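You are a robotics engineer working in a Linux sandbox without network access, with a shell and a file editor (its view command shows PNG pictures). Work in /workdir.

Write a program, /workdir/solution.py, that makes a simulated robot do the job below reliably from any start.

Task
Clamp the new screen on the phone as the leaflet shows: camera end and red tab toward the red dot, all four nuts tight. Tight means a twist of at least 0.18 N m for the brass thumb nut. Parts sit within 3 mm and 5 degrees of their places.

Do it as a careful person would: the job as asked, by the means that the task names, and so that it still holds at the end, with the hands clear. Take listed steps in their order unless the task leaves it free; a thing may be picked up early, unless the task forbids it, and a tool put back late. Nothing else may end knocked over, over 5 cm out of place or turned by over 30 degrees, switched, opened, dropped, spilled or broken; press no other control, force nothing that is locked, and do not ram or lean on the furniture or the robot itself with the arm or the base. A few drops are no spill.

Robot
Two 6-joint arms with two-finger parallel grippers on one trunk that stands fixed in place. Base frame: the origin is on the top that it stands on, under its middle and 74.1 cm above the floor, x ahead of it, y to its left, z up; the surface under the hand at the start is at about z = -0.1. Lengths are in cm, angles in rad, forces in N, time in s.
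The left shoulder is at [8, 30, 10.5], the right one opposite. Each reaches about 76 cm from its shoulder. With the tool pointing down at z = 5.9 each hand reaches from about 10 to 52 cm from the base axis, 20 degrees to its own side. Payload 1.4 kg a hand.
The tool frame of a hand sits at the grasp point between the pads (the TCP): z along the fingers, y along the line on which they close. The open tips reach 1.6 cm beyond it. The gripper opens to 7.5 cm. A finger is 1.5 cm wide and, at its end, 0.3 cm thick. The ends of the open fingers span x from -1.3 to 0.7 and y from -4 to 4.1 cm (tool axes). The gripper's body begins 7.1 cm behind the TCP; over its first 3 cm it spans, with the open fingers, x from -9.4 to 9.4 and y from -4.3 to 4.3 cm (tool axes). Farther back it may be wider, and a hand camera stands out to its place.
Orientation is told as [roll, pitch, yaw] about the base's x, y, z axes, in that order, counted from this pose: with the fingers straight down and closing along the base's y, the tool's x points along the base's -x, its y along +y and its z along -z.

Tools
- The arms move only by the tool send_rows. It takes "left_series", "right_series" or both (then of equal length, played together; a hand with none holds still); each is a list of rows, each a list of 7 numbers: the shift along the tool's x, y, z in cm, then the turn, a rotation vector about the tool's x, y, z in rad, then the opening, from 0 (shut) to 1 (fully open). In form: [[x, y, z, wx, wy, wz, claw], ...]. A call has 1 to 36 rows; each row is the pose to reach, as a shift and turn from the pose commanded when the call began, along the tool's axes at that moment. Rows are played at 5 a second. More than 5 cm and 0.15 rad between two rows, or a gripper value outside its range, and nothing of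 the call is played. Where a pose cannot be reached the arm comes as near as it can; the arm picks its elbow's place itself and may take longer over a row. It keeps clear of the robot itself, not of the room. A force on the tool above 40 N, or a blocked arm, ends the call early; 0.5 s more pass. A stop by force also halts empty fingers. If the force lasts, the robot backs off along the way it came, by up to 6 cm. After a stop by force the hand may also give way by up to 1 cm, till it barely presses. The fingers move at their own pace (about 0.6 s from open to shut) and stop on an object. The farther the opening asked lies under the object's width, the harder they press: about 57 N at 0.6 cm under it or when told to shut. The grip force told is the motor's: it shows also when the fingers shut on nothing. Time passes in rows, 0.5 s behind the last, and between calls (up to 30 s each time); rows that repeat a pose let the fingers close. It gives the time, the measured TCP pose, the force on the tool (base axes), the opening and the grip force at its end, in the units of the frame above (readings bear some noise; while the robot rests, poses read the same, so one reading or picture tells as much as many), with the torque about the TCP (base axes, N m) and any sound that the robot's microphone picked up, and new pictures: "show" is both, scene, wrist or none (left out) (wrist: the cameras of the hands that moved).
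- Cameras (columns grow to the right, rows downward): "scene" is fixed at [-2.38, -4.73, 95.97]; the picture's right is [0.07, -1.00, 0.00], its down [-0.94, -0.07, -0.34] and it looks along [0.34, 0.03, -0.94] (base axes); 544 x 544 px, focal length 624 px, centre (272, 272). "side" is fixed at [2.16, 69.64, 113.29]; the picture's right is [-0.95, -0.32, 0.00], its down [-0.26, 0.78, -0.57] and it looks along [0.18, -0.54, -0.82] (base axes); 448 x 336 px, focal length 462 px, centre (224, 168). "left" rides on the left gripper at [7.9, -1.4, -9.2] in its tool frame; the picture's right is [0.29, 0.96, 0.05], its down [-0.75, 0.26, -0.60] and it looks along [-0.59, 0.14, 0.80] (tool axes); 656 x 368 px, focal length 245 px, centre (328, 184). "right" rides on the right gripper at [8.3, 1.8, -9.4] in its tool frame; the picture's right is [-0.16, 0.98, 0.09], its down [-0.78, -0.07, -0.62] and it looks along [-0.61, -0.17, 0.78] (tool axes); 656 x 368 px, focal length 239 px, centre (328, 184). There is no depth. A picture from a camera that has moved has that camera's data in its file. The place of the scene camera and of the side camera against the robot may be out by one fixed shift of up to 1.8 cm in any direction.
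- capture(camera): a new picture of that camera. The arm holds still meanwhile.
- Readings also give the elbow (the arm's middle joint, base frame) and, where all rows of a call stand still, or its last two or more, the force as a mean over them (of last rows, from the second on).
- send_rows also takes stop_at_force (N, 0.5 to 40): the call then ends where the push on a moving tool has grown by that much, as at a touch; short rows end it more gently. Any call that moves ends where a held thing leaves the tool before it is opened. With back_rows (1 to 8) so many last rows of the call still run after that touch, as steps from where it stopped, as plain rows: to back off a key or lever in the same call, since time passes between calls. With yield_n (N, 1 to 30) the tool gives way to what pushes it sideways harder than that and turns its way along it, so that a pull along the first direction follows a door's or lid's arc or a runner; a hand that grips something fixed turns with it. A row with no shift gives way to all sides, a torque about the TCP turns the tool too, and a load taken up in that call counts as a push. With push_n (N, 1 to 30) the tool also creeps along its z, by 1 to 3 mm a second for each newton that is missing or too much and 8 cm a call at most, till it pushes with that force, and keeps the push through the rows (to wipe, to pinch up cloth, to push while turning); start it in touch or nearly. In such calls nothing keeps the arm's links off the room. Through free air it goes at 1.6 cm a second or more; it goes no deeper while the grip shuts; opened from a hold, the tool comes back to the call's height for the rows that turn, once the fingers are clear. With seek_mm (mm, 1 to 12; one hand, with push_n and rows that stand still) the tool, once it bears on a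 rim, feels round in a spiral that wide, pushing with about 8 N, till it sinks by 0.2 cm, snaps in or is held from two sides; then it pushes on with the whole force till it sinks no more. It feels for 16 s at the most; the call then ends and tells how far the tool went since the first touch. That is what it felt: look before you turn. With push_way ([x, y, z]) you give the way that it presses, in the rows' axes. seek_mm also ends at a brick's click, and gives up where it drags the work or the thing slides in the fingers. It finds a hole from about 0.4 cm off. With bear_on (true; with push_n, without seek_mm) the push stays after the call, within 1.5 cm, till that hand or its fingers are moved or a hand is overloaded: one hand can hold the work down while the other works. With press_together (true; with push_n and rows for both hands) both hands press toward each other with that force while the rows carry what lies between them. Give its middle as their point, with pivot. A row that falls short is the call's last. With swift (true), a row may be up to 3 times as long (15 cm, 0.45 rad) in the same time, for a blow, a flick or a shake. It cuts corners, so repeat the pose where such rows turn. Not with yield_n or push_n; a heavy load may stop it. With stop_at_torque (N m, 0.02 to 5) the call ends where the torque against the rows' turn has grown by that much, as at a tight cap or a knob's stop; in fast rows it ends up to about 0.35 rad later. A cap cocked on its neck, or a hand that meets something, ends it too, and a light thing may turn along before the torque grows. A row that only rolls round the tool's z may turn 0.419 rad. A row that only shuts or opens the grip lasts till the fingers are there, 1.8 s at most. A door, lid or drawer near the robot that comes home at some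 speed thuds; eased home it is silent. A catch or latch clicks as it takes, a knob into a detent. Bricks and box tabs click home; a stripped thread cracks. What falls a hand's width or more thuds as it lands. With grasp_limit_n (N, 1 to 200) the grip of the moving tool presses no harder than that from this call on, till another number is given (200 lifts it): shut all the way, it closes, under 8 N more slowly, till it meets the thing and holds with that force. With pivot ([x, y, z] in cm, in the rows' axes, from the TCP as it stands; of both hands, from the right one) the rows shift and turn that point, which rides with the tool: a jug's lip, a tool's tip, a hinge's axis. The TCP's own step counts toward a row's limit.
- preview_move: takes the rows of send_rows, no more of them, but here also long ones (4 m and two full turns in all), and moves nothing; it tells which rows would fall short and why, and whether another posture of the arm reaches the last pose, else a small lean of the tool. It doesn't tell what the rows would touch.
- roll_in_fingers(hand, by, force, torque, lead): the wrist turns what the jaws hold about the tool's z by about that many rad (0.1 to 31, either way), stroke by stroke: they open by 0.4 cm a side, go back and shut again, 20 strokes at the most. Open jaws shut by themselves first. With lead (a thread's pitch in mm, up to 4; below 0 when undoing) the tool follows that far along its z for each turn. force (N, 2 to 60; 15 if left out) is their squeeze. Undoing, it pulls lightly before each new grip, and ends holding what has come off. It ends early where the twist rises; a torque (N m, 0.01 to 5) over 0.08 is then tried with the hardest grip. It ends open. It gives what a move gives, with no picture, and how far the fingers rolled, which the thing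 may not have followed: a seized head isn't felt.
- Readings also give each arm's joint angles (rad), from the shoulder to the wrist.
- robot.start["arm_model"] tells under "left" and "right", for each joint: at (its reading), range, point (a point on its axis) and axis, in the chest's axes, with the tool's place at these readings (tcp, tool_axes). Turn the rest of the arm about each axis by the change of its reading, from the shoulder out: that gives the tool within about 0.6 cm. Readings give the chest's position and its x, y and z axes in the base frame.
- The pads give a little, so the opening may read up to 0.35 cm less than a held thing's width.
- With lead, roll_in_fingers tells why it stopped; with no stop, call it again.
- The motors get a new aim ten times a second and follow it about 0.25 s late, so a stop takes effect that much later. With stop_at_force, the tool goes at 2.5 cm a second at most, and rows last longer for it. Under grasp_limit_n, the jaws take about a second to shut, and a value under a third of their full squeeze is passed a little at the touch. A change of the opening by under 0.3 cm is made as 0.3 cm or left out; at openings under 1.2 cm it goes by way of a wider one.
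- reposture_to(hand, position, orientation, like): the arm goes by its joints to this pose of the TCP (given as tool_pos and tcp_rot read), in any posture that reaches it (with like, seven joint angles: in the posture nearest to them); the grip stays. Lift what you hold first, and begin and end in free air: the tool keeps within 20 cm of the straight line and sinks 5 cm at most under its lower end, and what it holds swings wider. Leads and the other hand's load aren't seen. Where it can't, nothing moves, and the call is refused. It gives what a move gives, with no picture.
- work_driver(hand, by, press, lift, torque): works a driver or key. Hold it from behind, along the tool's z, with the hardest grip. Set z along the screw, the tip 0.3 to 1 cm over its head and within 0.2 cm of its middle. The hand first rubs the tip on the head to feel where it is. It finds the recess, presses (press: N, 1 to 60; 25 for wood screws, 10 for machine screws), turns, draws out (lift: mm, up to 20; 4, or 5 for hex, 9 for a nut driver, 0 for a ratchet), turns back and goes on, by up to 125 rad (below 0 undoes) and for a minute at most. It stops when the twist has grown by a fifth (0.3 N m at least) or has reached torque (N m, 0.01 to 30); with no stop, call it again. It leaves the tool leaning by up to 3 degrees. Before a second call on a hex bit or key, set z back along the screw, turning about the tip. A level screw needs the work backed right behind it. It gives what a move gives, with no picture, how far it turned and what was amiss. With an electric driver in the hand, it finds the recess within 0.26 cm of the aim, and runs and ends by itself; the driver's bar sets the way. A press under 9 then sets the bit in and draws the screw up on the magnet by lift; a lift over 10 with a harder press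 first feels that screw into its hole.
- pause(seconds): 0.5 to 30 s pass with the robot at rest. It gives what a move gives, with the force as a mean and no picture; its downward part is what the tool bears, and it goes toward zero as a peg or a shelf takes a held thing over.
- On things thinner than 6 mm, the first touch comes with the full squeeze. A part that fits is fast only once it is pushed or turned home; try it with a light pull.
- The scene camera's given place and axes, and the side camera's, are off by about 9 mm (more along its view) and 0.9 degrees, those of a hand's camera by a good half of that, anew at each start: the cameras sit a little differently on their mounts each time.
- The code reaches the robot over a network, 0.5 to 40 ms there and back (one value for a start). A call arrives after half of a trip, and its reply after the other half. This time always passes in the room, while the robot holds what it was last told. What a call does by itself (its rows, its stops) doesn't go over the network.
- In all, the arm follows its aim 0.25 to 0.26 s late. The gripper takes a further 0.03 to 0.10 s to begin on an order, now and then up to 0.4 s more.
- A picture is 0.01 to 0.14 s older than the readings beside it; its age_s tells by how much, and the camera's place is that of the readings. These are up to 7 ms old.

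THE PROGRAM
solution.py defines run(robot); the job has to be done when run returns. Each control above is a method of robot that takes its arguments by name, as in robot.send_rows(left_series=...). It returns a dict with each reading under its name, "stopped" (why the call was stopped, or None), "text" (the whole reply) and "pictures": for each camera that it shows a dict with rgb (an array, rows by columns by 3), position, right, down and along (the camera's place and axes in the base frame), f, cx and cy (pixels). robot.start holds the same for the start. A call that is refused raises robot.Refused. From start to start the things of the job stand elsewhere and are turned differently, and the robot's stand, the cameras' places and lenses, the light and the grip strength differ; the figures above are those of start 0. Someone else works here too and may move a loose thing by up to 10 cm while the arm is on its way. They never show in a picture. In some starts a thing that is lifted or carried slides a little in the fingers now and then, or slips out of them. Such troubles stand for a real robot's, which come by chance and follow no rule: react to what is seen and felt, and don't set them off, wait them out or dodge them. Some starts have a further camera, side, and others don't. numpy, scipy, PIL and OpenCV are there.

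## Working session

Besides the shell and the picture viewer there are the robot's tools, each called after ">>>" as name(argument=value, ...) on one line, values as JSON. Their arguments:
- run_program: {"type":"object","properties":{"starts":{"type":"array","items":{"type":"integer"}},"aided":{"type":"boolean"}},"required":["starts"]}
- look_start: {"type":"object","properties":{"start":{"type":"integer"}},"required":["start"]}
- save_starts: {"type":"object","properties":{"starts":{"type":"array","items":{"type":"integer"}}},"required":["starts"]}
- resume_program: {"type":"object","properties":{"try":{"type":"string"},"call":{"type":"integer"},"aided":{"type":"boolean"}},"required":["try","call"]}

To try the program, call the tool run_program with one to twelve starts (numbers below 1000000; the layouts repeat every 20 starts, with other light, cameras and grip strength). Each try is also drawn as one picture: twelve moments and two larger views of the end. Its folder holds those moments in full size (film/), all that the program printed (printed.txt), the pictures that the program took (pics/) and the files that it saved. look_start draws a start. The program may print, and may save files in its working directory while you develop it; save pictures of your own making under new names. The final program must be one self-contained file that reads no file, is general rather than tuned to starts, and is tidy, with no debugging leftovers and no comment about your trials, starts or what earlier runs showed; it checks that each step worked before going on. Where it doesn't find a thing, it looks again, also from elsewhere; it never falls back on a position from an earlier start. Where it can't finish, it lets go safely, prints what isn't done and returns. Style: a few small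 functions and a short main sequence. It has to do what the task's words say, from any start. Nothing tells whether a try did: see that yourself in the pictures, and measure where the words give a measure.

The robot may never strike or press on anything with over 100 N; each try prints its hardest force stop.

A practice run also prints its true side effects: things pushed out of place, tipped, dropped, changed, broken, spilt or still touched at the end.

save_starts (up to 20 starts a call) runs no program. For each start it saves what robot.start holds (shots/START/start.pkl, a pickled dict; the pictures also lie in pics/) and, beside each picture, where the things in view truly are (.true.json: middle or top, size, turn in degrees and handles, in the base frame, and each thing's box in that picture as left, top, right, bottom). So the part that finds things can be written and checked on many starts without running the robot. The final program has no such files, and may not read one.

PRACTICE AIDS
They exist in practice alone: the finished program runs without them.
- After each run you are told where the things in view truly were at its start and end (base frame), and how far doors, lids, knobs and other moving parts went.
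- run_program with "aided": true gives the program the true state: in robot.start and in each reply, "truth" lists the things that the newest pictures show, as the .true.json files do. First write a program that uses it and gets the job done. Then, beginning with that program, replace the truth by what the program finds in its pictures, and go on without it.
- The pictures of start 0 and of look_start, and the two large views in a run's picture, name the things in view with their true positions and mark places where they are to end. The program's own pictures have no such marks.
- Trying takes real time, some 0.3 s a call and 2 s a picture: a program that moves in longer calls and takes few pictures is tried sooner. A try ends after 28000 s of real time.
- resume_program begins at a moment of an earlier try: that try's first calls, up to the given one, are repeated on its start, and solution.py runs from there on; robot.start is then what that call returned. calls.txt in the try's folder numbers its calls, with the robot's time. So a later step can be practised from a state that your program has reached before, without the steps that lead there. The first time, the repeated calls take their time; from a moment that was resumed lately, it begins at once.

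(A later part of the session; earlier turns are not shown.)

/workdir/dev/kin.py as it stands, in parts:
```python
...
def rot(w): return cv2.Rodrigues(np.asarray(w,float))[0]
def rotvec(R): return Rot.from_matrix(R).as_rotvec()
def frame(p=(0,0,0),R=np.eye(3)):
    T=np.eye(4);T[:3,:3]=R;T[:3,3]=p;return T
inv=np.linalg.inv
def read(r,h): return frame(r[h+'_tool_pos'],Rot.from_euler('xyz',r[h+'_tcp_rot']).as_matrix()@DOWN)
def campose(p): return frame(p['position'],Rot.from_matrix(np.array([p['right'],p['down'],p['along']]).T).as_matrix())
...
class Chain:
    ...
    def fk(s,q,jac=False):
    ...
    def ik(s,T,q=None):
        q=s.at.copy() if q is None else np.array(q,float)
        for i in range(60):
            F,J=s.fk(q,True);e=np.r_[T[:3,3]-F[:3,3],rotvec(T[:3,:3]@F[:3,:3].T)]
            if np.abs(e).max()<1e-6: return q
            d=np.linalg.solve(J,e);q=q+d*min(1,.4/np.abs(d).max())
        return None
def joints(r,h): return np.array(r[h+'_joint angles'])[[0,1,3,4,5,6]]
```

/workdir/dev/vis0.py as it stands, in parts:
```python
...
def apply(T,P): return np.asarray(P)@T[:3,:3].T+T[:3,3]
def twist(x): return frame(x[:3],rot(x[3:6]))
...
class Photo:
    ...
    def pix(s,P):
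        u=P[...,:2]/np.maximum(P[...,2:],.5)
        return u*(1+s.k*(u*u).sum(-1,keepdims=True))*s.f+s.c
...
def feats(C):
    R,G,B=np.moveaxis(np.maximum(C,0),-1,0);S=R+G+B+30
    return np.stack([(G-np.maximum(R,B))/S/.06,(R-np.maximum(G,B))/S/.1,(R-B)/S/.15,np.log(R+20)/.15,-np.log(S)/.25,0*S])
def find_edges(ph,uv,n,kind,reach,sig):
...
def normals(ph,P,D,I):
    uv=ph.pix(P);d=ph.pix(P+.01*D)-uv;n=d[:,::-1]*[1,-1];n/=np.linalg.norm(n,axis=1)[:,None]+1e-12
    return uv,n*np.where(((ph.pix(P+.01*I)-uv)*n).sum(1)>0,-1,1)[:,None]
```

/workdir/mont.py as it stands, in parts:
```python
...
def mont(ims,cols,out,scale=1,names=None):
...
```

View /workdir/v/a.png

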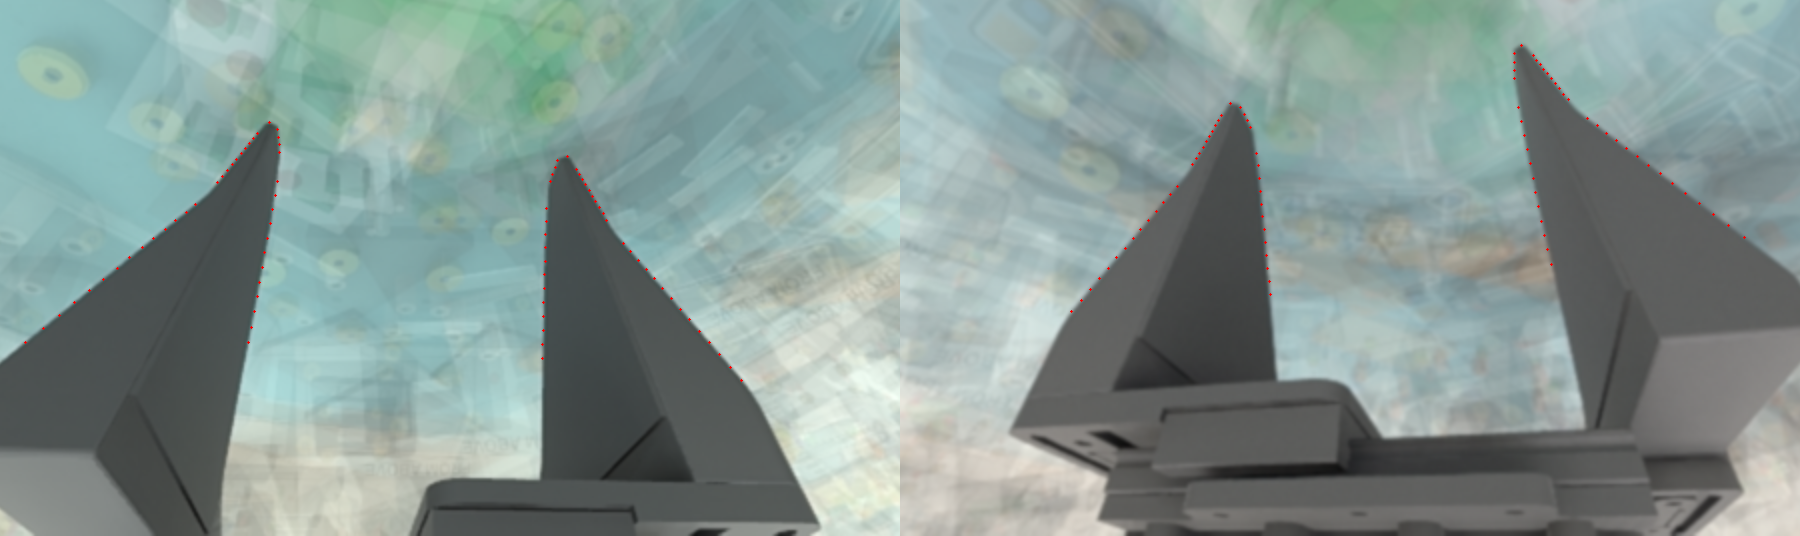

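```bash
cd /workdir/dev; cat > vis1.py <<'EOF'
from vis0 import *
from collections import namedtuple
GREEN,RED,WARM,PALE,DARK,ANY=range(6)
Solid=namedtuple('Solid','ring lo hi kind rim',defaults=[None])
def box(x,y,hx,hy,lo,hi,kind,r=0,rim=None):
    pts=[]
    for k,(a,b) in enumerate(((1,1),(-1,1),(-1,-1),(1,-1))):
        for t in (np.linspace(0,np.pi/2,5) if r else [0]):
            pts.append([x+a*(hx-r)+r*np.cos(t+k*np.pi/2),y+b*(hy-r)+r*np.sin(t+k*np.pi/2)])
    return Solid(np.array(pts),lo,hi,kind,rim)
def disc(x,y,r,lo,hi,kind,rim=None,n=24):
    t=np.arange(n)*2*np.pi/n
    return Solid(np.c_[np.cos(t),np.sin(t)]*r/np.cos(np.pi/n)+[x,y],lo,hi,kind,rim)
def sides(s):
    d=np.roll(s.ring,-1,0)-s.ring;L=np.linalg.norm(d,axis=1);d=d/L[:,None]
    return d,d[:,::-1]*[1,-1],L
def hidden(s,eye,P,pad=.12):
    _,n,_=sides(s);N=np.vstack([np.c_[n,0*n[:,0]],[0,0,1],[0,0,-1]]);c=np.r_[(n*s.ring).sum(1)+pad,s.hi-.02,-s.lo]
    gap=c-P@N.T;rate=(eye-P)@N.T;t=gap/np.where(np.abs(rate)<1e-9,1e-9,rate)
    return np.maximum(np.where(rate<0,t,0).max(1),0)<np.where(rate>=0,t,1).min(1)
def plan(solids,eye,step=.35):
    rows=[]
    for k,s in enumerate(solids):
        if s.kind is None: continue
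        d,n,L=sides(s);seen=(((eye[:2]-s.ring)*n).sum(1)>0)&(s.hi>s.lo)
        for i in range(len(L)):
            m=int(L[i]/step)+1
            for t in (np.arange(m)+.5)/m:
                rows.append((k,i,t,0 if seen[i] else 1,0,s.kind))
                if seen[i] and s.rim is not None: rows.append((k,i,t,1,0,s.rim))
            if seen[i]!=seen[i-1]:
                m=int((s.hi-s.lo)/step*1.5)
                rows+=[(k,i,0,t,1,s.kind) for t in (np.arange(m)+.5)/max(m,1)]
    return np.array(rows)
def realise(solids,rows):
    P=np.zeros((len(rows),3));D=P.copy();I=P.copy()
    for k,s in enumerate(solids):
        m=rows[:,0]==k
        if not m.any(): continue
        i=rows[m,1].astype(int);t,h,v=rows[m,2:5].T;d,n,L=sides(s)
        P[m]=np.c_[s.ring[i]+d[i]*(L[i]*t)[:,None],s.lo+h*(s.hi-s.lo)]
        D[m]=np.c_[d[i]*(1-v)[:,None],v]
        I[m]=np.where((h==0)[:,None],[0,0,1],np.c_[np.where(v[:,None]>0,s.ring.mean(0)-s.ring[i],-n[i]),0*v])
    return P,D,I
def outline(solids,eye,step=.35):
    rows=plan(solids,eye,step);P,D,I=realise(solids,rows);ok=np.ones(len(P),bool)
    for k,s in enumerate(solids):
        if s.hi>s.lo: ok&=~hidden(s,eye,P)|(rows[:,0]==k)
    return P[ok],D[ok],I[ok],rows[ok]
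FV=np.array([[-5.309,0.219,-4.033],[-0.527,-0.032,1.271],[0.803,0.04,1.48],[0.678,0.326,1.132],[0.691,0.76,-1.34],[0.687,2.476,-5.447]])
def finger_mask(ph,X,w):
    M=np.zeros(ph.rgb.shape[:2],np.uint8)
    for sg in(-1,1):
        for part in ([FV[1],FV[2],FV[3],FV[4],[-2.9,.1,-1.34],[.7,.1,-1.34]],[FV[4],FV[5],[-2.9,.1,-1.34],[.7,.1,-1.34],FV[0],[.7,.3,-7],[.7,2.7,-7],[-6,.3,-7]]):
            uv=ph.pix(apply(inv(X),(np.array(part)+[0,w/2,0])*[1,sg,1]))
            cv2.fillConvexPoly(M,cv2.convexHull(uv.round().astype(np.int32)),1)
    uv=ph.pix(apply(inv(X),[[x,y,-6.4] for x in(1.2,-20) for y in(-6.5,6.5)]+[[-20,y,-12] for y in (-7,7)]));cv2.fillConvexPoly(M,cv2.convexHull(uv.round().astype(np.int32)),1)
    return cv2.dilate(M,np.ones((7,7),np.uint8))
def free(ph,M,uv):
    H,W=M.shape;u=uv.round().astype(int)
    return (u[:,0]>3)&(u[:,0]<W-4)&(u[:,1]>3)&(u[:,1]<H-4)&(M[np.clip(u[:,1],0,H-1),np.clip(u[:,0],0,W-1)]==0)
def coarse(ph,M,solids,T,R=48):
    P,D,I,rows=outline(solids,inv(T)[:3,3],.6);kind=rows[:,5].astype(int)
    uv,n=normals(ph,apply(T,P),D@T[:3,:3].T,I@T[:3,:3].T)
    F=feats(cv2.GaussianBlur(ph.rgb,(0,0),1.5));H,W=M.shape
    S=np.mgrid[-R:R+1:3,-R:R+1:3].reshape(2,-1).T
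    g=lambda u:F[kind,np.clip(u[...,1],0,H-1).astype(int),np.clip(u[...,0],0,W-1).astype(int)]
    U=uv+S[:,None];ok=free(ph,M,U.reshape(-1,2)).reshape(len(S),-1)
    sc=(np.clip(g(U-4*n)-g(U+4*n),-1,1)*ok).sum(1);b=S[sc.argmax()]
    c=apply(T,P[ok[sc.argmax()]]).mean(0)
    return frame(np.r_[b*c[2]/ph.f,0])@T
def fit(ph,M,solids,T0,sig,reaches=(12,8,5,3,2,2),T=None):
    T=T0 if T is None else T
    for reach in reaches:
        P,D,I,rows=outline(solids,inv(T)[:3,3]);Q=apply(T,P)
        uv,n=normals(ph,Q,D@T[:3,:3].T,I@T[:3,:3].T);ok=free(ph,M,uv)&(Q[:,2]>2)
        P,Q,uv,n,rows=P[ok],Q[ok],uv[ok],n[ok],rows[ok]
        if len(P)<8: return T,0,None
        t,sc=find_edges(ph,uv,n,rows[:,5].astype(int),reach,reach*.8)
        g=(np.c_[n,-(n*Q[:,:2]).sum(1)/Q[:,2]]*ph.f/Q[:,2:])@T[:3,:3];J=np.c_[g,np.cross(P,g)]
        E=inv(T0)@T;e=np.r_[E[:3,3],rotvec(E[:3,:3])];x=np.zeros(6)
        for c in(1,.6,.35,.22,.22):
            w=sc/(1+((t-J@x)/(c*reach))**2)**2/(.35*reach)**2
            x=np.linalg.solve((J.T*w)@J+np.diag(1/np.square(sig)),(J.T*w)@t-e/np.square(sig))
        T=T@twist(x)
    good=(sc>0)&(np.abs(t-J@x)<1)
    return T,good.mean(),(rows,uv+t[:,None]*n,n,good,uv+(J@x)[:,None]*n)
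def draw(ph,ob,z=2,M=None):
    im=np.clip(ph.rgb[:,:,::-1],0,255).astype(np.uint8)
    if M is not None: im[cv2.morphologyEx(M,cv2.MORPH_GRADIENT,np.ones((2,2)))>0]=(255,128,0)
    im=cv2.resize(im,None,fx=z,fy=z,interpolation=cv2.INTER_CUBIC)
    if ob:
      for p,g in zip(ob[4],ob[3]): cv2.circle(im,tuple((((p+.5)*z-.5)*4).round().astype(int).tolist()),4,(255,0,255) if g else (0,255,255),-1,cv2.LINE_AA,2)
    return im
EOF
cat > t8.py <<'EOF'
from vis1 import *
import pickle,json,sys
sys.path.append('..');from mont import mont
from scipy.optimize import least_squares
np.set_printoptions(precision=3,suppress=True,linewidth=170)
V,E=pickle.load(open('fing.pkl','rb'))
names='W t bl bw bz dx dr sx sy sr sz g0 g1 gy0 gy1 gz'.split()
p=np.array([6,1.0,5.8,2.17,.46,8.33,.6,5.05,4.65,.3,4.22,6.45,7.0,1.6,3.7,2.0])
def model(p):
    W,t,bl,bw,bz,dx,dr,sx,sy,sr,sz,g0,g1,gy0,gy1,gz=p
    S=[box(0,0,9.5,W,-t,0,ANY,rim=ANY),box(0,0,bl,bw,0,bz,GREEN),disc(-dx,0,dr,0.02,0.02,RED,n=16)]
    for a in(-1,1):
        for b in(-1,1):
            S+=[disc(a*sx,b*sy,sr,0,sz,ANY,n=16),box(a*(g0+g1)/2,b*(gy0+gy1)/2,(g1-g0)/2,(gy1-gy0)/2,0,gz,GREEN),box(a*6.2,b*3.45,.25,.25,0,gz,None)]
    return S
views=[];c=0
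for s in(5,6,14):
    st,log=pickle.load(open(f'../runs/006_start{s}/log.pkl','rb'))
    b=st['truth'][0];sc=b['size'][0]/19;B=frame(b['centre'][:2]+[b['foot_top_z'][0]+sc*1.1],rot([0,0,np.radians(b['yaw'])]))
    for h in('left','right'):
        X=inv(read(st,h))@campose(st['pictures'][h])@twist(E[c]);c+=1
        for i,(t,hh,T,r) in enumerate(log):
            if t=='view' and hh==h:
                ph=Photo(r['pictures'][h]);M=finger_mask(ph,X,r[h+'_gripper_width'])
                T0=inv(read(r,h)@X)@B;T0[:3,3]/=sc
                T,q,ob=fit(ph,M,model(p),T0,[1,1,1,.05,.05,.05],(14,12,8,8,5,3,2,2),coarse(ph,M,model(p),T0))
                views.append(dict(s=s,h=h,i=i,ph=ph,M=M,T=T,q=q,ob=ob,X=X,sc=sc,B=B))
print(np.array([v['q'] for v in views]).round(2))
pickle.dump(views,open('views.pkl','wb'))
mont([draw(v['ph'],v['ob'],2.5,v['M'])[:600,350:1300] for v in views[40:46:2]+views[93:99:2]],2,'../v/a.png')
EOF
time python3 t8.py
```

```text
[0.79 0.88 0.73 0.72 0.75 0.8  0.79 0.83 0.76 0.74 0.87 0.88 0.81 0.77 0.76 0.76 0.74 0.77 0.81 0.73 0.76 0.75 0.87 0.81 0.68 0.73 0.78 0.8  0.75 0.72 0.79 0.73 0.69
 0.72 0.69 0.76 0.74 0.7  0.69 0.8  0.81 0.77 0.7  0.76 0.8  0.77 0.7  0.74 0.75 0.83 0.84 0.68 0.73 0.81 0.79 0.86 0.84 0.74 0.77 0.73 0.76 0.81 0.8  0.81 0.63 0.7
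 0.7  0.79 0.77 0.77 0.73 0.69 0.75 0.8  0.75 0.89 0.87 0.82 0.77 0.82 0.77 0.82 0.83 0.83 0.85 0.86 0.79 0.75 0.75 0.79 0.78 0.79 0.75 0.82 0.86 0.82 0.81 0.76 0.76
 0.81 0.74 0.73 0.76 0.71 0.79 0.76 0.76 0.77]
real	0m9.556s
user	0m8.144s
sys	0m1.590s
```

View /workdir/v/a.png

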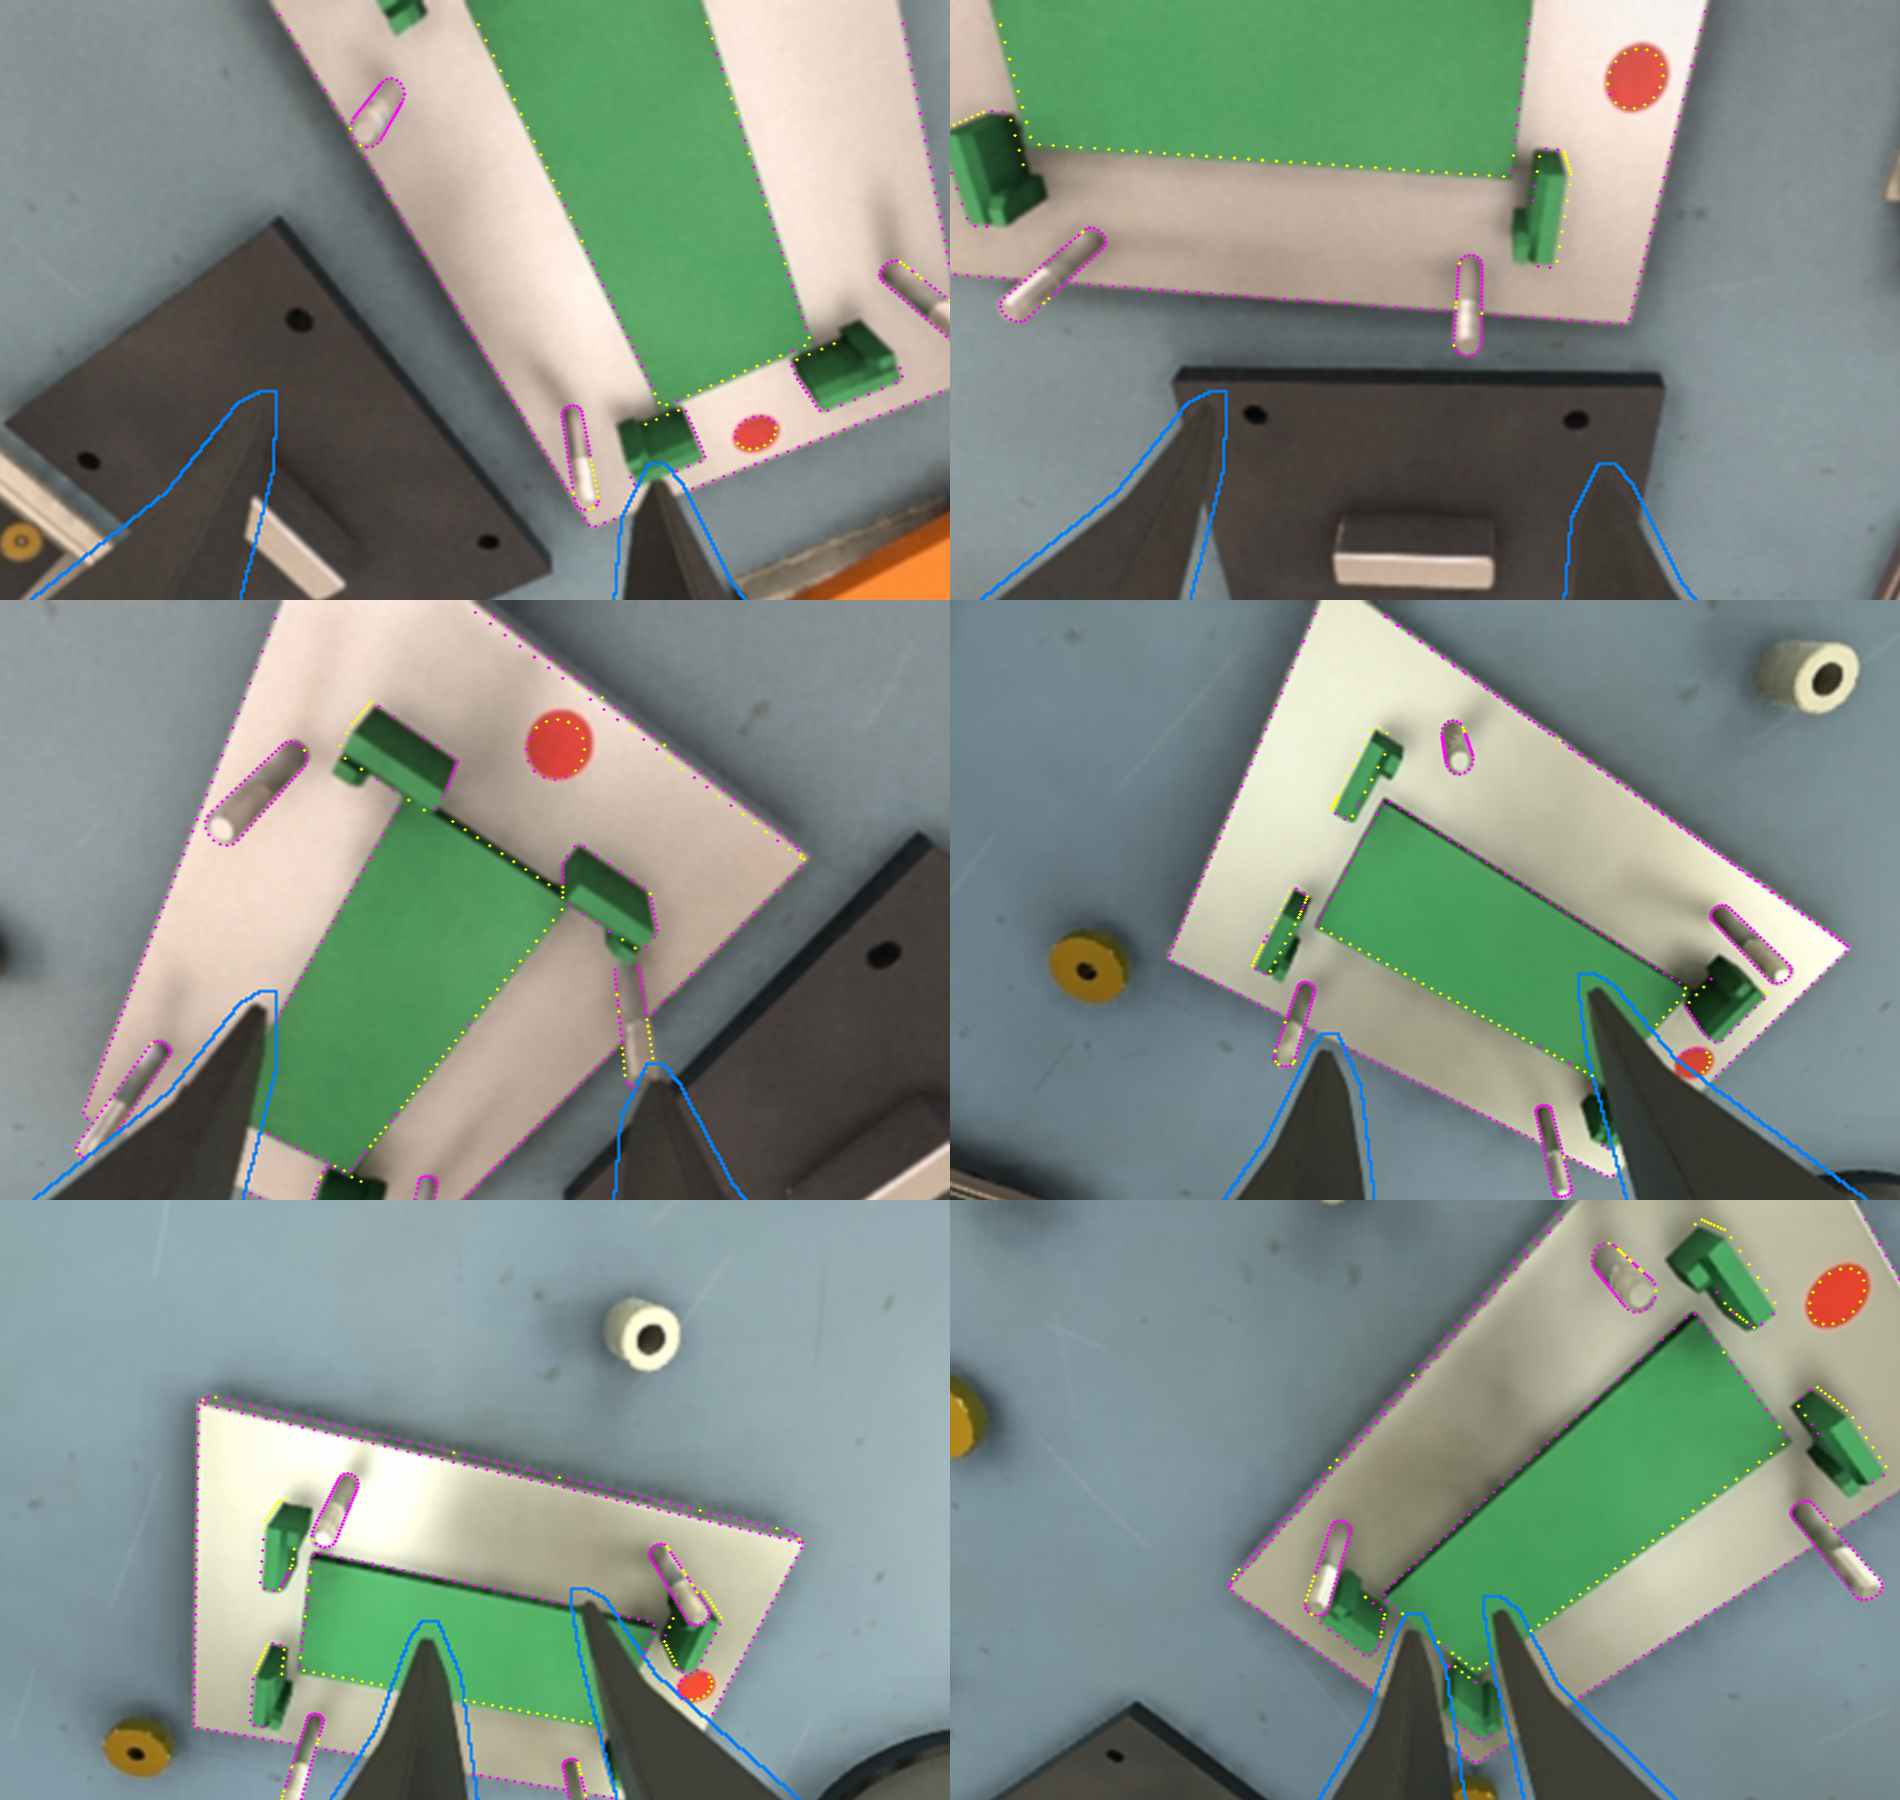

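```bash
cd /workdir/dev; cat > ba.py <<'EOF'
from vis1 import *
def bundle(views,model,p,names,iters=(4,3,3,2,2,2),fix=(),cal=False):
    p=np.array(p,float);cams=sorted({(v['s'],v['h']) for v in views});NP=len(p);N=NP+2*len(cams)
    for reach in iters:
        A=np.zeros((N,N));b=np.zeros(N);S=model(p);Sd=[model(p+np.eye(NP)[j]*1e-3) for j in range(NP)];rs=[]
        for v in views:
            ph=v['ph'];v['T'],v['q'],v['ob']=fit(ph,v['M'],S,v['T'],[1,1,1,.05,.05,.05],(2,reach))
            if v['ob'] is None: continue
            rows,u,n,good,_=v['ob'];T=v['T'];P=realise(S,rows)[0]
            f=lambda P,T=T:(ph.pix(apply(T,P))*n).sum(1)
            f0=f(P);t,sc=find_edges(ph,ph.pix(apply(T,P)),n,rows[:,5].astype(int),reach,reach)
            w=sc/(1+(t/(.4*reach))**2)**2;rs+=list(t[sc>0])
            Jp=np.zeros((len(P),N));Jp[:,:NP]=np.array([(f(realise(s,rows)[0])-f0)/1e-3 for s in Sd]).T
            if cal:
                c=NP+2*cams.index((v['s'],v['h']));d=ph.pix(apply(T,P))-ph.c
                Jp[:,c]=(d*n).sum(1);Jp[:,c+1]=(d*n).sum(1)*(d*d).sum(1)/ph.f**2
            Jt=np.array([(f(P,T@twist(np.eye(6)[j]*1e-4))-f0)/1e-4 for j in range(6)]).T
            K=np.linalg.solve((Jt.T*w)@Jt+np.eye(6)*1e-2,Jt.T*w);Jr=Jp-Jt@(K@Jp);tr=t-Jt@(K@t)
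            A+=(Jr.T*w)@Jr;b+=(Jr.T*w)@tr
        d=np.linalg.solve(A+np.diag([1e12 if j<NP and names[j] in fix else 10 for j in range(N)]),b);p+=d[:NP]
        for v in views:
            c=NP+2*cams.index((v['s'],v['h']));v['ph'].f*=1+d[c];v['ph'].k+=d[c+1];v['df']=v.get('df',0)+d[c]
    print('med',np.median(np.abs(rs)).round(3),dict(zip(names,p.round(3).tolist())))
    if cal: print({(v['s'],v['h'][0]):(round(float(v['df']),4),round(float(v['ph'].k),4)) for v in views})
    return p
EOF
cat > t9.py <<'EOF'
from ba import *
import pickle,sys
sys.path.append('..');from mont import mont
views=pickle.load(open('views.pkl','rb'))
names='W t bl bw bz dx dr sx sy sr sz g0 g1 gy0 gy1 gz g2 g3 gz2 h0 h1 dz'.split()
p=np.array([6,1.0,5.8,2.17,.46,8.33,.66,5.05,4.65,.3,4.22,6.35,6.9,1.6,3.6,1.5,6.6,7.1,2.0,5.8,3.1,.02])
def model(p):
    W,t,bl,bw,bz,dx,dr,sx,sy,sr,sz,g0,g1,gy0,gy1,gz,g2,g3,gz2,h0,h1,dz=p
    S=[box(0,0,9.5,W,-t,0,ANY,rim=ANY),box(0,0,bl,bw,0,bz,GREEN),disc(-dx,0,dr,dz,dz,RED,n=16)]
    for a in(-1,1):
        for b in(-1,1):
            S+=[disc(a*sx,b*sy,sr,0,sz,ANY,n=16),box(a*(g0+g1)/2,b*(gy0+gy1)/2,(g1-g0)/2,(gy1-gy0)/2,0,gz,GREEN),box(a*(g2+g3)/2,b*(gy0+gy1)/2,(g3-g2)/2,(gy1-gy0)/2,gz,gz2,GREEN),box(a*(h0+g0)/2,b*(h1+gy1)/2,(g0-h0)/2,(gy1-h1)/2,0,gz2,GREEN)]
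    return S
p=bundle(views,model,p,names,iters=(4,4,3,3,2,2))
for s in(5,6,14): bundle([v for v in views if v['s']==s],model,p,names,iters=(2,2,2))
pickle.dump(views,open('views2.pkl','wb'))
mont([draw(v['ph'],v['ob'],4)[:800,700:1650] for v in (views[44],views[97])],2,'../v/a.png')
p=bundle(views,model,p,names,iters=(2,2,2),cal=True)
EOF
time python3 t9.py
```

```text
med 0.169 {'W': 5.984, 't': 0.064, 'bl': 5.821, 'bw': 2.199, 'bz': 0.603, 'dx': 8.343, 'dr': 0.677, 'sx': 5.029, 'sy': 4.623, 'sr': 0.287, 'sz': 4.293, 'g0': 6.3, 'g1': 6.873, 'gy0': 1.621, 'gy1': 3.61, 'gz': 0.63, 'g2': 6.307, 'g3': 6.89, 'gz2': 2.111, 'h0': 5.994, 'h1': 3.023, 'dz': 0.045}
med 0.153 {'W': 5.976, 't': 0.065, 'bl': 5.82, 'bw': 2.197, 'bz': 0.613, 'dx': 8.339, 'dr': 0.68, 'sx': 5.029, 'sy': 4.618, 'sr': 0.29, 'sz': 4.287, 'g0': 6.3, 'g1': 6.876, 'gy0': 1.616, 'gy1': 3.611, 'gz': 0.303, 'g2': 6.294, 'g3': 6.887, 'gz2': 2.112, 'h0': 5.99, 'h1': 3.022, 'dz': 0.045}
med 0.179 {'W': 5.989, 't': 0.054, 'bl': 5.824, 'bw': 2.201, 'bz': 0.583, 'dx': 8.355, 'dr': 0.671, 'sx': 5.032, 'sy': 4.631, 'sr': 0.289, 'sz': 4.29, 'g0': 6.312, 'g1': 6.868, 'gy0': 1.628, 'gy1': 3.608, 'gz': 0.41, 'g2': 6.306, 'g3': 6.892, 'gz2': 2.106, 'h0': 6.004, 'h1': 3.032, 'dz': 0.038}
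med 0.156 {'W': 5.983, 't': 0.064, 'bl': 5.818, 'bw': 2.199, 'bz': 0.619, 'dx': 8.33, 'dr': 0.683, 'sx': 5.025, 'sy': 4.617, 'sr': 0.286, 'sz': 4.307, 'g0': 6.296, 'g1': 6.868, 'gy0': 1.618, 'gy1': 3.612, 'gz': 0.272, 'g2': 6.29, 'g3': 6.886, 'gz2': 2.123, 'h0': 5.987, 'h1': 3.015, 'dz': 0.058}
med 0.167 {'W': 5.983, 't': 0.061, 'bl': 5.821, 'bw': 2.2, 'bz': 0.601, 'dx': 8.343, 'dr': 0.677, 'sx': 5.029, 'sy': 4.622, 'sr': 0.288, 'sz': 4.296, 'g0': 6.304, 'g1': 6.867, 'gy0': 1.622, 'gy1': 3.61, 'gz': 0.326, 'g2': 6.297, 'g3': 6.889, 'gz2': 2.113, 'h0': 5.994, 'h1': 3.023, 'dz': 0.046}
{(5, 'l'): (-0.0006, 0.0005), (5, 'r'): (-0.0002, 0.0011), (6, 'l'): (-0.0015, 0.0011), (6, 'r'): (-0.0025, -0.0007), (14, 'l'): (0.0015, 0.0025), (14, 'r'): (-0.002, 0.0008)}
real	0m51.706s
user	0m51.252s
sys	0m0.640s
```

View /workdir/v/a.png

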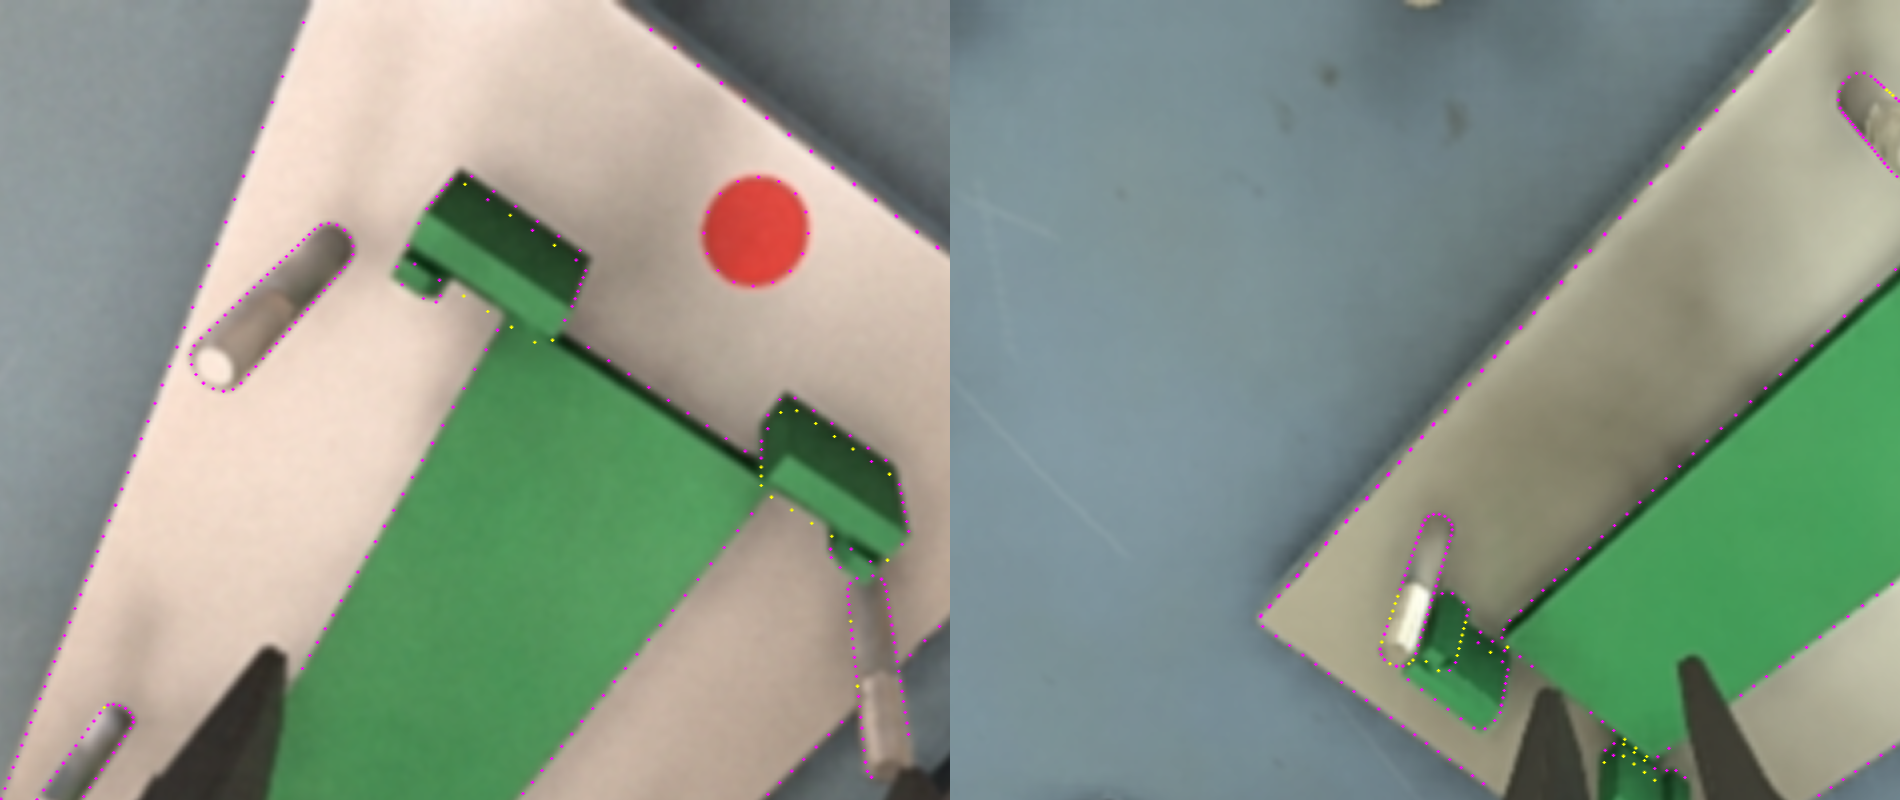

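```bash
cd /workdir/dev; cat > t9.py <<'EOF'
from ba import *
import pickle,sys
views=pickle.load(open('views2.pkl','rb'))
names='W bl bw bz dx dr sx sy sr sz g0 g1 gy0 gy1 gz h0 h1 dz'.split()
p=np.array([5.984,5.821,2.2,.6,8.343,.677,5.029,4.623,.288,4.29,6.4,6.89,1.62,3.61,2.11,5.99,3.1,.045])
def model(p):
    W,bl,bw,bz,dx,dr,sx,sy,sr,sz,g0,g1,gy0,gy1,gz,h0,h1,dz=p
    S=[box(0,0,9.5,W,0,0,ANY),box(0,0,bl,bw,0,bz,GREEN),disc(-dx,0,dr,dz,dz,RED,n=16)]
    for a in(-1,1):
        for b in(-1,1):
            S+=[disc(a*sx,b*sy,sr,0,sz,ANY,n=16),box(a*(g0+g1)/2,b*(gy0+gy1)/2,(g1-g0)/2,(gy1-gy0)/2,0,gz,GREEN),box(a*(h0+g0)/2,b*(h1+gy1)/2,(g0-h0)/2,(gy1-h1)/2,0,gz,GREEN)]
    return S
p=bundle(views,model,p,names,iters=(3,2,2,2,2))
pickle.dump(views,open('views3.pkl','wb'))
EOF
python3 t9.py; cat > t10.py <<'EOF'
from vis1 import *
import pickle,sys
from scipy.optimize import least_squares
np.set_printoptions(precision=1,suppress=True,linewidth=190)
views=pickle.load(open('views3.pkl','rb'))
def torques(c,q):
    F,J=c.fk(q,True);P=c.P;A=c.A
    ms=[(1,(P[1]+P[2])/2,1.4),(2,(P[2]+P[3])/2,1.),(3,(P[3]+P[4])/2,.45),(4,P[5],.4),(5,apply(F,[-4.2,0,-9]),.7)]
    return np.array([sum(np.cross(p-P[j],[0,0,-.098*m])@A[j] for k,p,m in ms if k>=j) for j in range(6)])
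for s in(5,6,14):
    st,log=pickle.load(open(f'../runs/006_start{s}/log.pkl','rb'))
    for h in('left','right'):
        c=Chain(st,h);V=[v for v in views if v['s']==s and v['h']==h];out=[]
        for v in V:
            r=log[v['i']][3];q=c.ik(read(r,h),joints(r,h));T=v['T'].copy();T[:3,3]*=v['sc']
            B=frame([0,0,.35*v['sc']])@v['B'];v['B2']=B;v['Ts']=T
            qt=c.ik(B@inv(T)@inv(v['X']),q);v['q']=q;v['tau']=torques(c,q)
            v['dir']=np.sign(q-joints(log[v['i']-1][3],h))
            out.append(np.r_[(qt-q)*1000,v['tau'][1:]*[1,1,1,10,10],v['dir']])
        out=np.array(out)
        if s==14 and h=='left': print(out)
        print(s,h,out[:,:6].mean(0),out[:,:6].std(0))
        def res(x,full=False):
            o=[]
            for v in V:
                T=v['Ts'].copy();T[:3,3]*=1+x[16]
                D=inv(c.fk(v['q']+x[:6]))@v['B2']@frame(x[6:9],rot([0,0,x[9]]))@inv(T)@inv(v['X']@twist(x[10:16]))
                o.append(np.r_[D[:3,3]*10,rotvec(D[:3,:3])*200])
            if full: return np.array(o)
            return np.r_[np.ravel(o),x/np.r_[[.05]*6,[.05]*3,.005,[.1]*3,[.005]*3,.003]]
        r=least_squares(res,np.zeros(17));print('    off',r.x[:6]*1000,'X',r.x[10:13]*10,r.x[13:16]*1000,'res mm,mrad',res(r.x,True).std(0)*[1,1,1,5,5,5])
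EOF
python3 t10.py
```

```text
med 0.163 {'W': 5.983, 'bl': 5.822, 'bw': 2.2, 'bz': 0.6, 'dx': 8.345, 'dr': 0.678, 'sx': 5.029, 'sy': 4.623, 'sr': 0.288, 'sz': 4.294, 'g0': 6.298, 'g1': 6.884, 'gy0': 1.622, 'gy1': 3.61, 'gz': 2.116, 'h0': 5.994, 'h1': 3.024, 'dz': 0.042}
5 left [ 58.1 -38.   37.3 -82.7  71.6 154.5] [ 5.9  7.2 10.8  5.1  3.8  8.5]
    off [ 60.8 -39.2  39.6 -83.1  71.2 140.1] X [0.6 1.3 0.9] [-1.1  1.6 -3.4] res mm,mrad [1.1 1.  0.7 2.9 2.9 6.4]
5 right [ -3.7   9.   -1.7  14.4   8.  -14.3] [2.9 3.8 7.4 5.  3.6 4.3]
    off [-4.1  7.8  5.1  9.5  9.8 -7.3] X [ 0.4  0.7 -0.5] [-1.1  2.7  1. ] res mm,mrad [0.7 0.9 0.8 4.2 3.1 4.7]
6 left [-18.6  22.3 -23.7  40.2 -21.2 -46.1] [ 3.2  5.5 11.6  6.6  3.   2.5]
    off [-19.7  17.3  -8.3  31.  -20.6 -36.9] X [-0.4  0.6 -0.5] [-2.9 -2.1  0.6] res mm,mrad [0.9 0.7 0.9 1.9 3.  3.4]
6 right [  1.9 -12.   21.6 -16.5  -4.6  18.8] [2.5 6.1 7.9 6.3 2.9 3.3]
    off [  1.8  -8.9  17.4 -12.8  -4.   13.2] X [-0.1  0.1  0.1] [-2.6  1.5  1.9] res mm,mrad [0.6 0.9 0.7 3.4 3.1 3.3]
[[-13.8  17.5  -8.8  21.1 -22.7 -71.9   8.9   5.1   0.1  -0.2   0.   -1.   -1.   -1.    1.    1.   -1. ]
 [-16.7  12.4  -3.4  16.7 -17.2 -71.6   9.2   5.1   0.1  -0.1   0.    1.    1.   -1.    1.    1.    1. ]
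 [-17.4  21.8 -17.9  30.  -19.6 -78.1   9.3   5.1   0.1  -0.1   0.   -1.   -1.    1.   -1.   -1.    1. ]
 [-13.6  28.3 -32.3  36.7 -15.1 -74.    9.3   5.1   0.1   0.1   0.   -1.   -1.   -1.    1.   -1.    1. ]
 [-13.2  29.7 -31.9  38.2 -14.5 -72.1   9.3   5.2   0.1   0.5  -0.   -1.   -1.   -1.    1.   -1.    1. ]
 [-20.1  21.7 -23.5  30.5 -20.1 -70.4   9.6   5.    0.1   0.3  -0.    1.    1.   -1.    1.    1.   -1. ]
 [-16.1  17.7 -13.4  23.6 -21.3 -73.7   9.7   5.1   0.    0.3  -0.   -1.   -1.    1.   -1.   -1.   -1. ]
 [-19.4  15.  -12.2  26.6 -24.7 -70.2   9.8   5.2   0.2   0.2  -0.    1.    1.   -1.    1.    1.   -1. ]
 [-22.5  18.9 -12.2  28.9 -19.4 -73.    8.2   5.1   0.1   0.3  -0.    1.   -1.    1.   -1.   -1.   -1. ]
 [-24.5  11.5   1.3  20.8 -26.1 -74.6   8.1   5.1   0.1  -0.1  -0.    1.   -1.    1.   -1.    1.   -1. ]
 [-19.2  11.4   1.   20.4 -29.3 -75.7   7.4   5.2   0.2  -0.3   0.   -1.   -1.    1.   -1.    1.   -1. ]
 [-17.3  12.7  -2.3  24.1 -22.6 -74.9   7.4   5.3   0.2   0.2   0.   -1.   -1.   -1.   -1.   -1.   -1. ]
 [-24.7  11.5   1.5  22.3 -27.2 -77.2   7.4   5.3   0.2   0.1   0.    1.    1.    1.   -1.    1.    1. ]
 [-16.3  10.4  -1.   20.4 -27.4 -75.3   8.9   5.3   0.2  -0.1   0.   -1.    1.   -1.    1.    1.    1. ]
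 [-14.9  15.   -6.7  20.  -23.6 -74.1   8.7   5.1   0.1  -0.   -0.   -1.   -1.   -1.    1.   -1.    1. ]
 [-17.1  14.2  -5.8  24.1 -22.  -77.2   8.8   5.2   0.2   0.1  -0.    1.   -1.    1.   -1.   -1.    1. ]
 [-21.    9.3  -1.   16.1 -23.5 -72.5   9.    5.1   0.1  -0.3   0.    1.    1.   -1.    1.    1.    1. ]
 [-16.1  15.  -11.7  21.3 -24.  -72.3   9.    5.1   0.1  -0.3   0.   -1.    1.   -1.    1.   -1.   -1. ]]
14 left [-18.   16.3 -10.   24.5 -22.2 -73.8] [ 3.4  5.7 10.3  6.   4.   2.2]
    off [-19.3  13.9  -0.   19.3 -21.8 -64.2] X [-0.5  0.5 -0.4] [-4.5 -1.6  1.6] res mm,mrad [0.9 0.7 0.7 1.9 2.9 3.8]
14 right [-3.  10.7  3.5  6.7 28.1 14.4] [3.3 3.4 4.1 3.9 3.  3.3]
    off [-2.7  9.3  7.5  4.6 29.9 17.9] X [ 0.1  0.5 -0.3] [-0.1  2.5  1.8] res mm,mrad [0.7 0.8 0.7 4.1 3.1 3.5]
```

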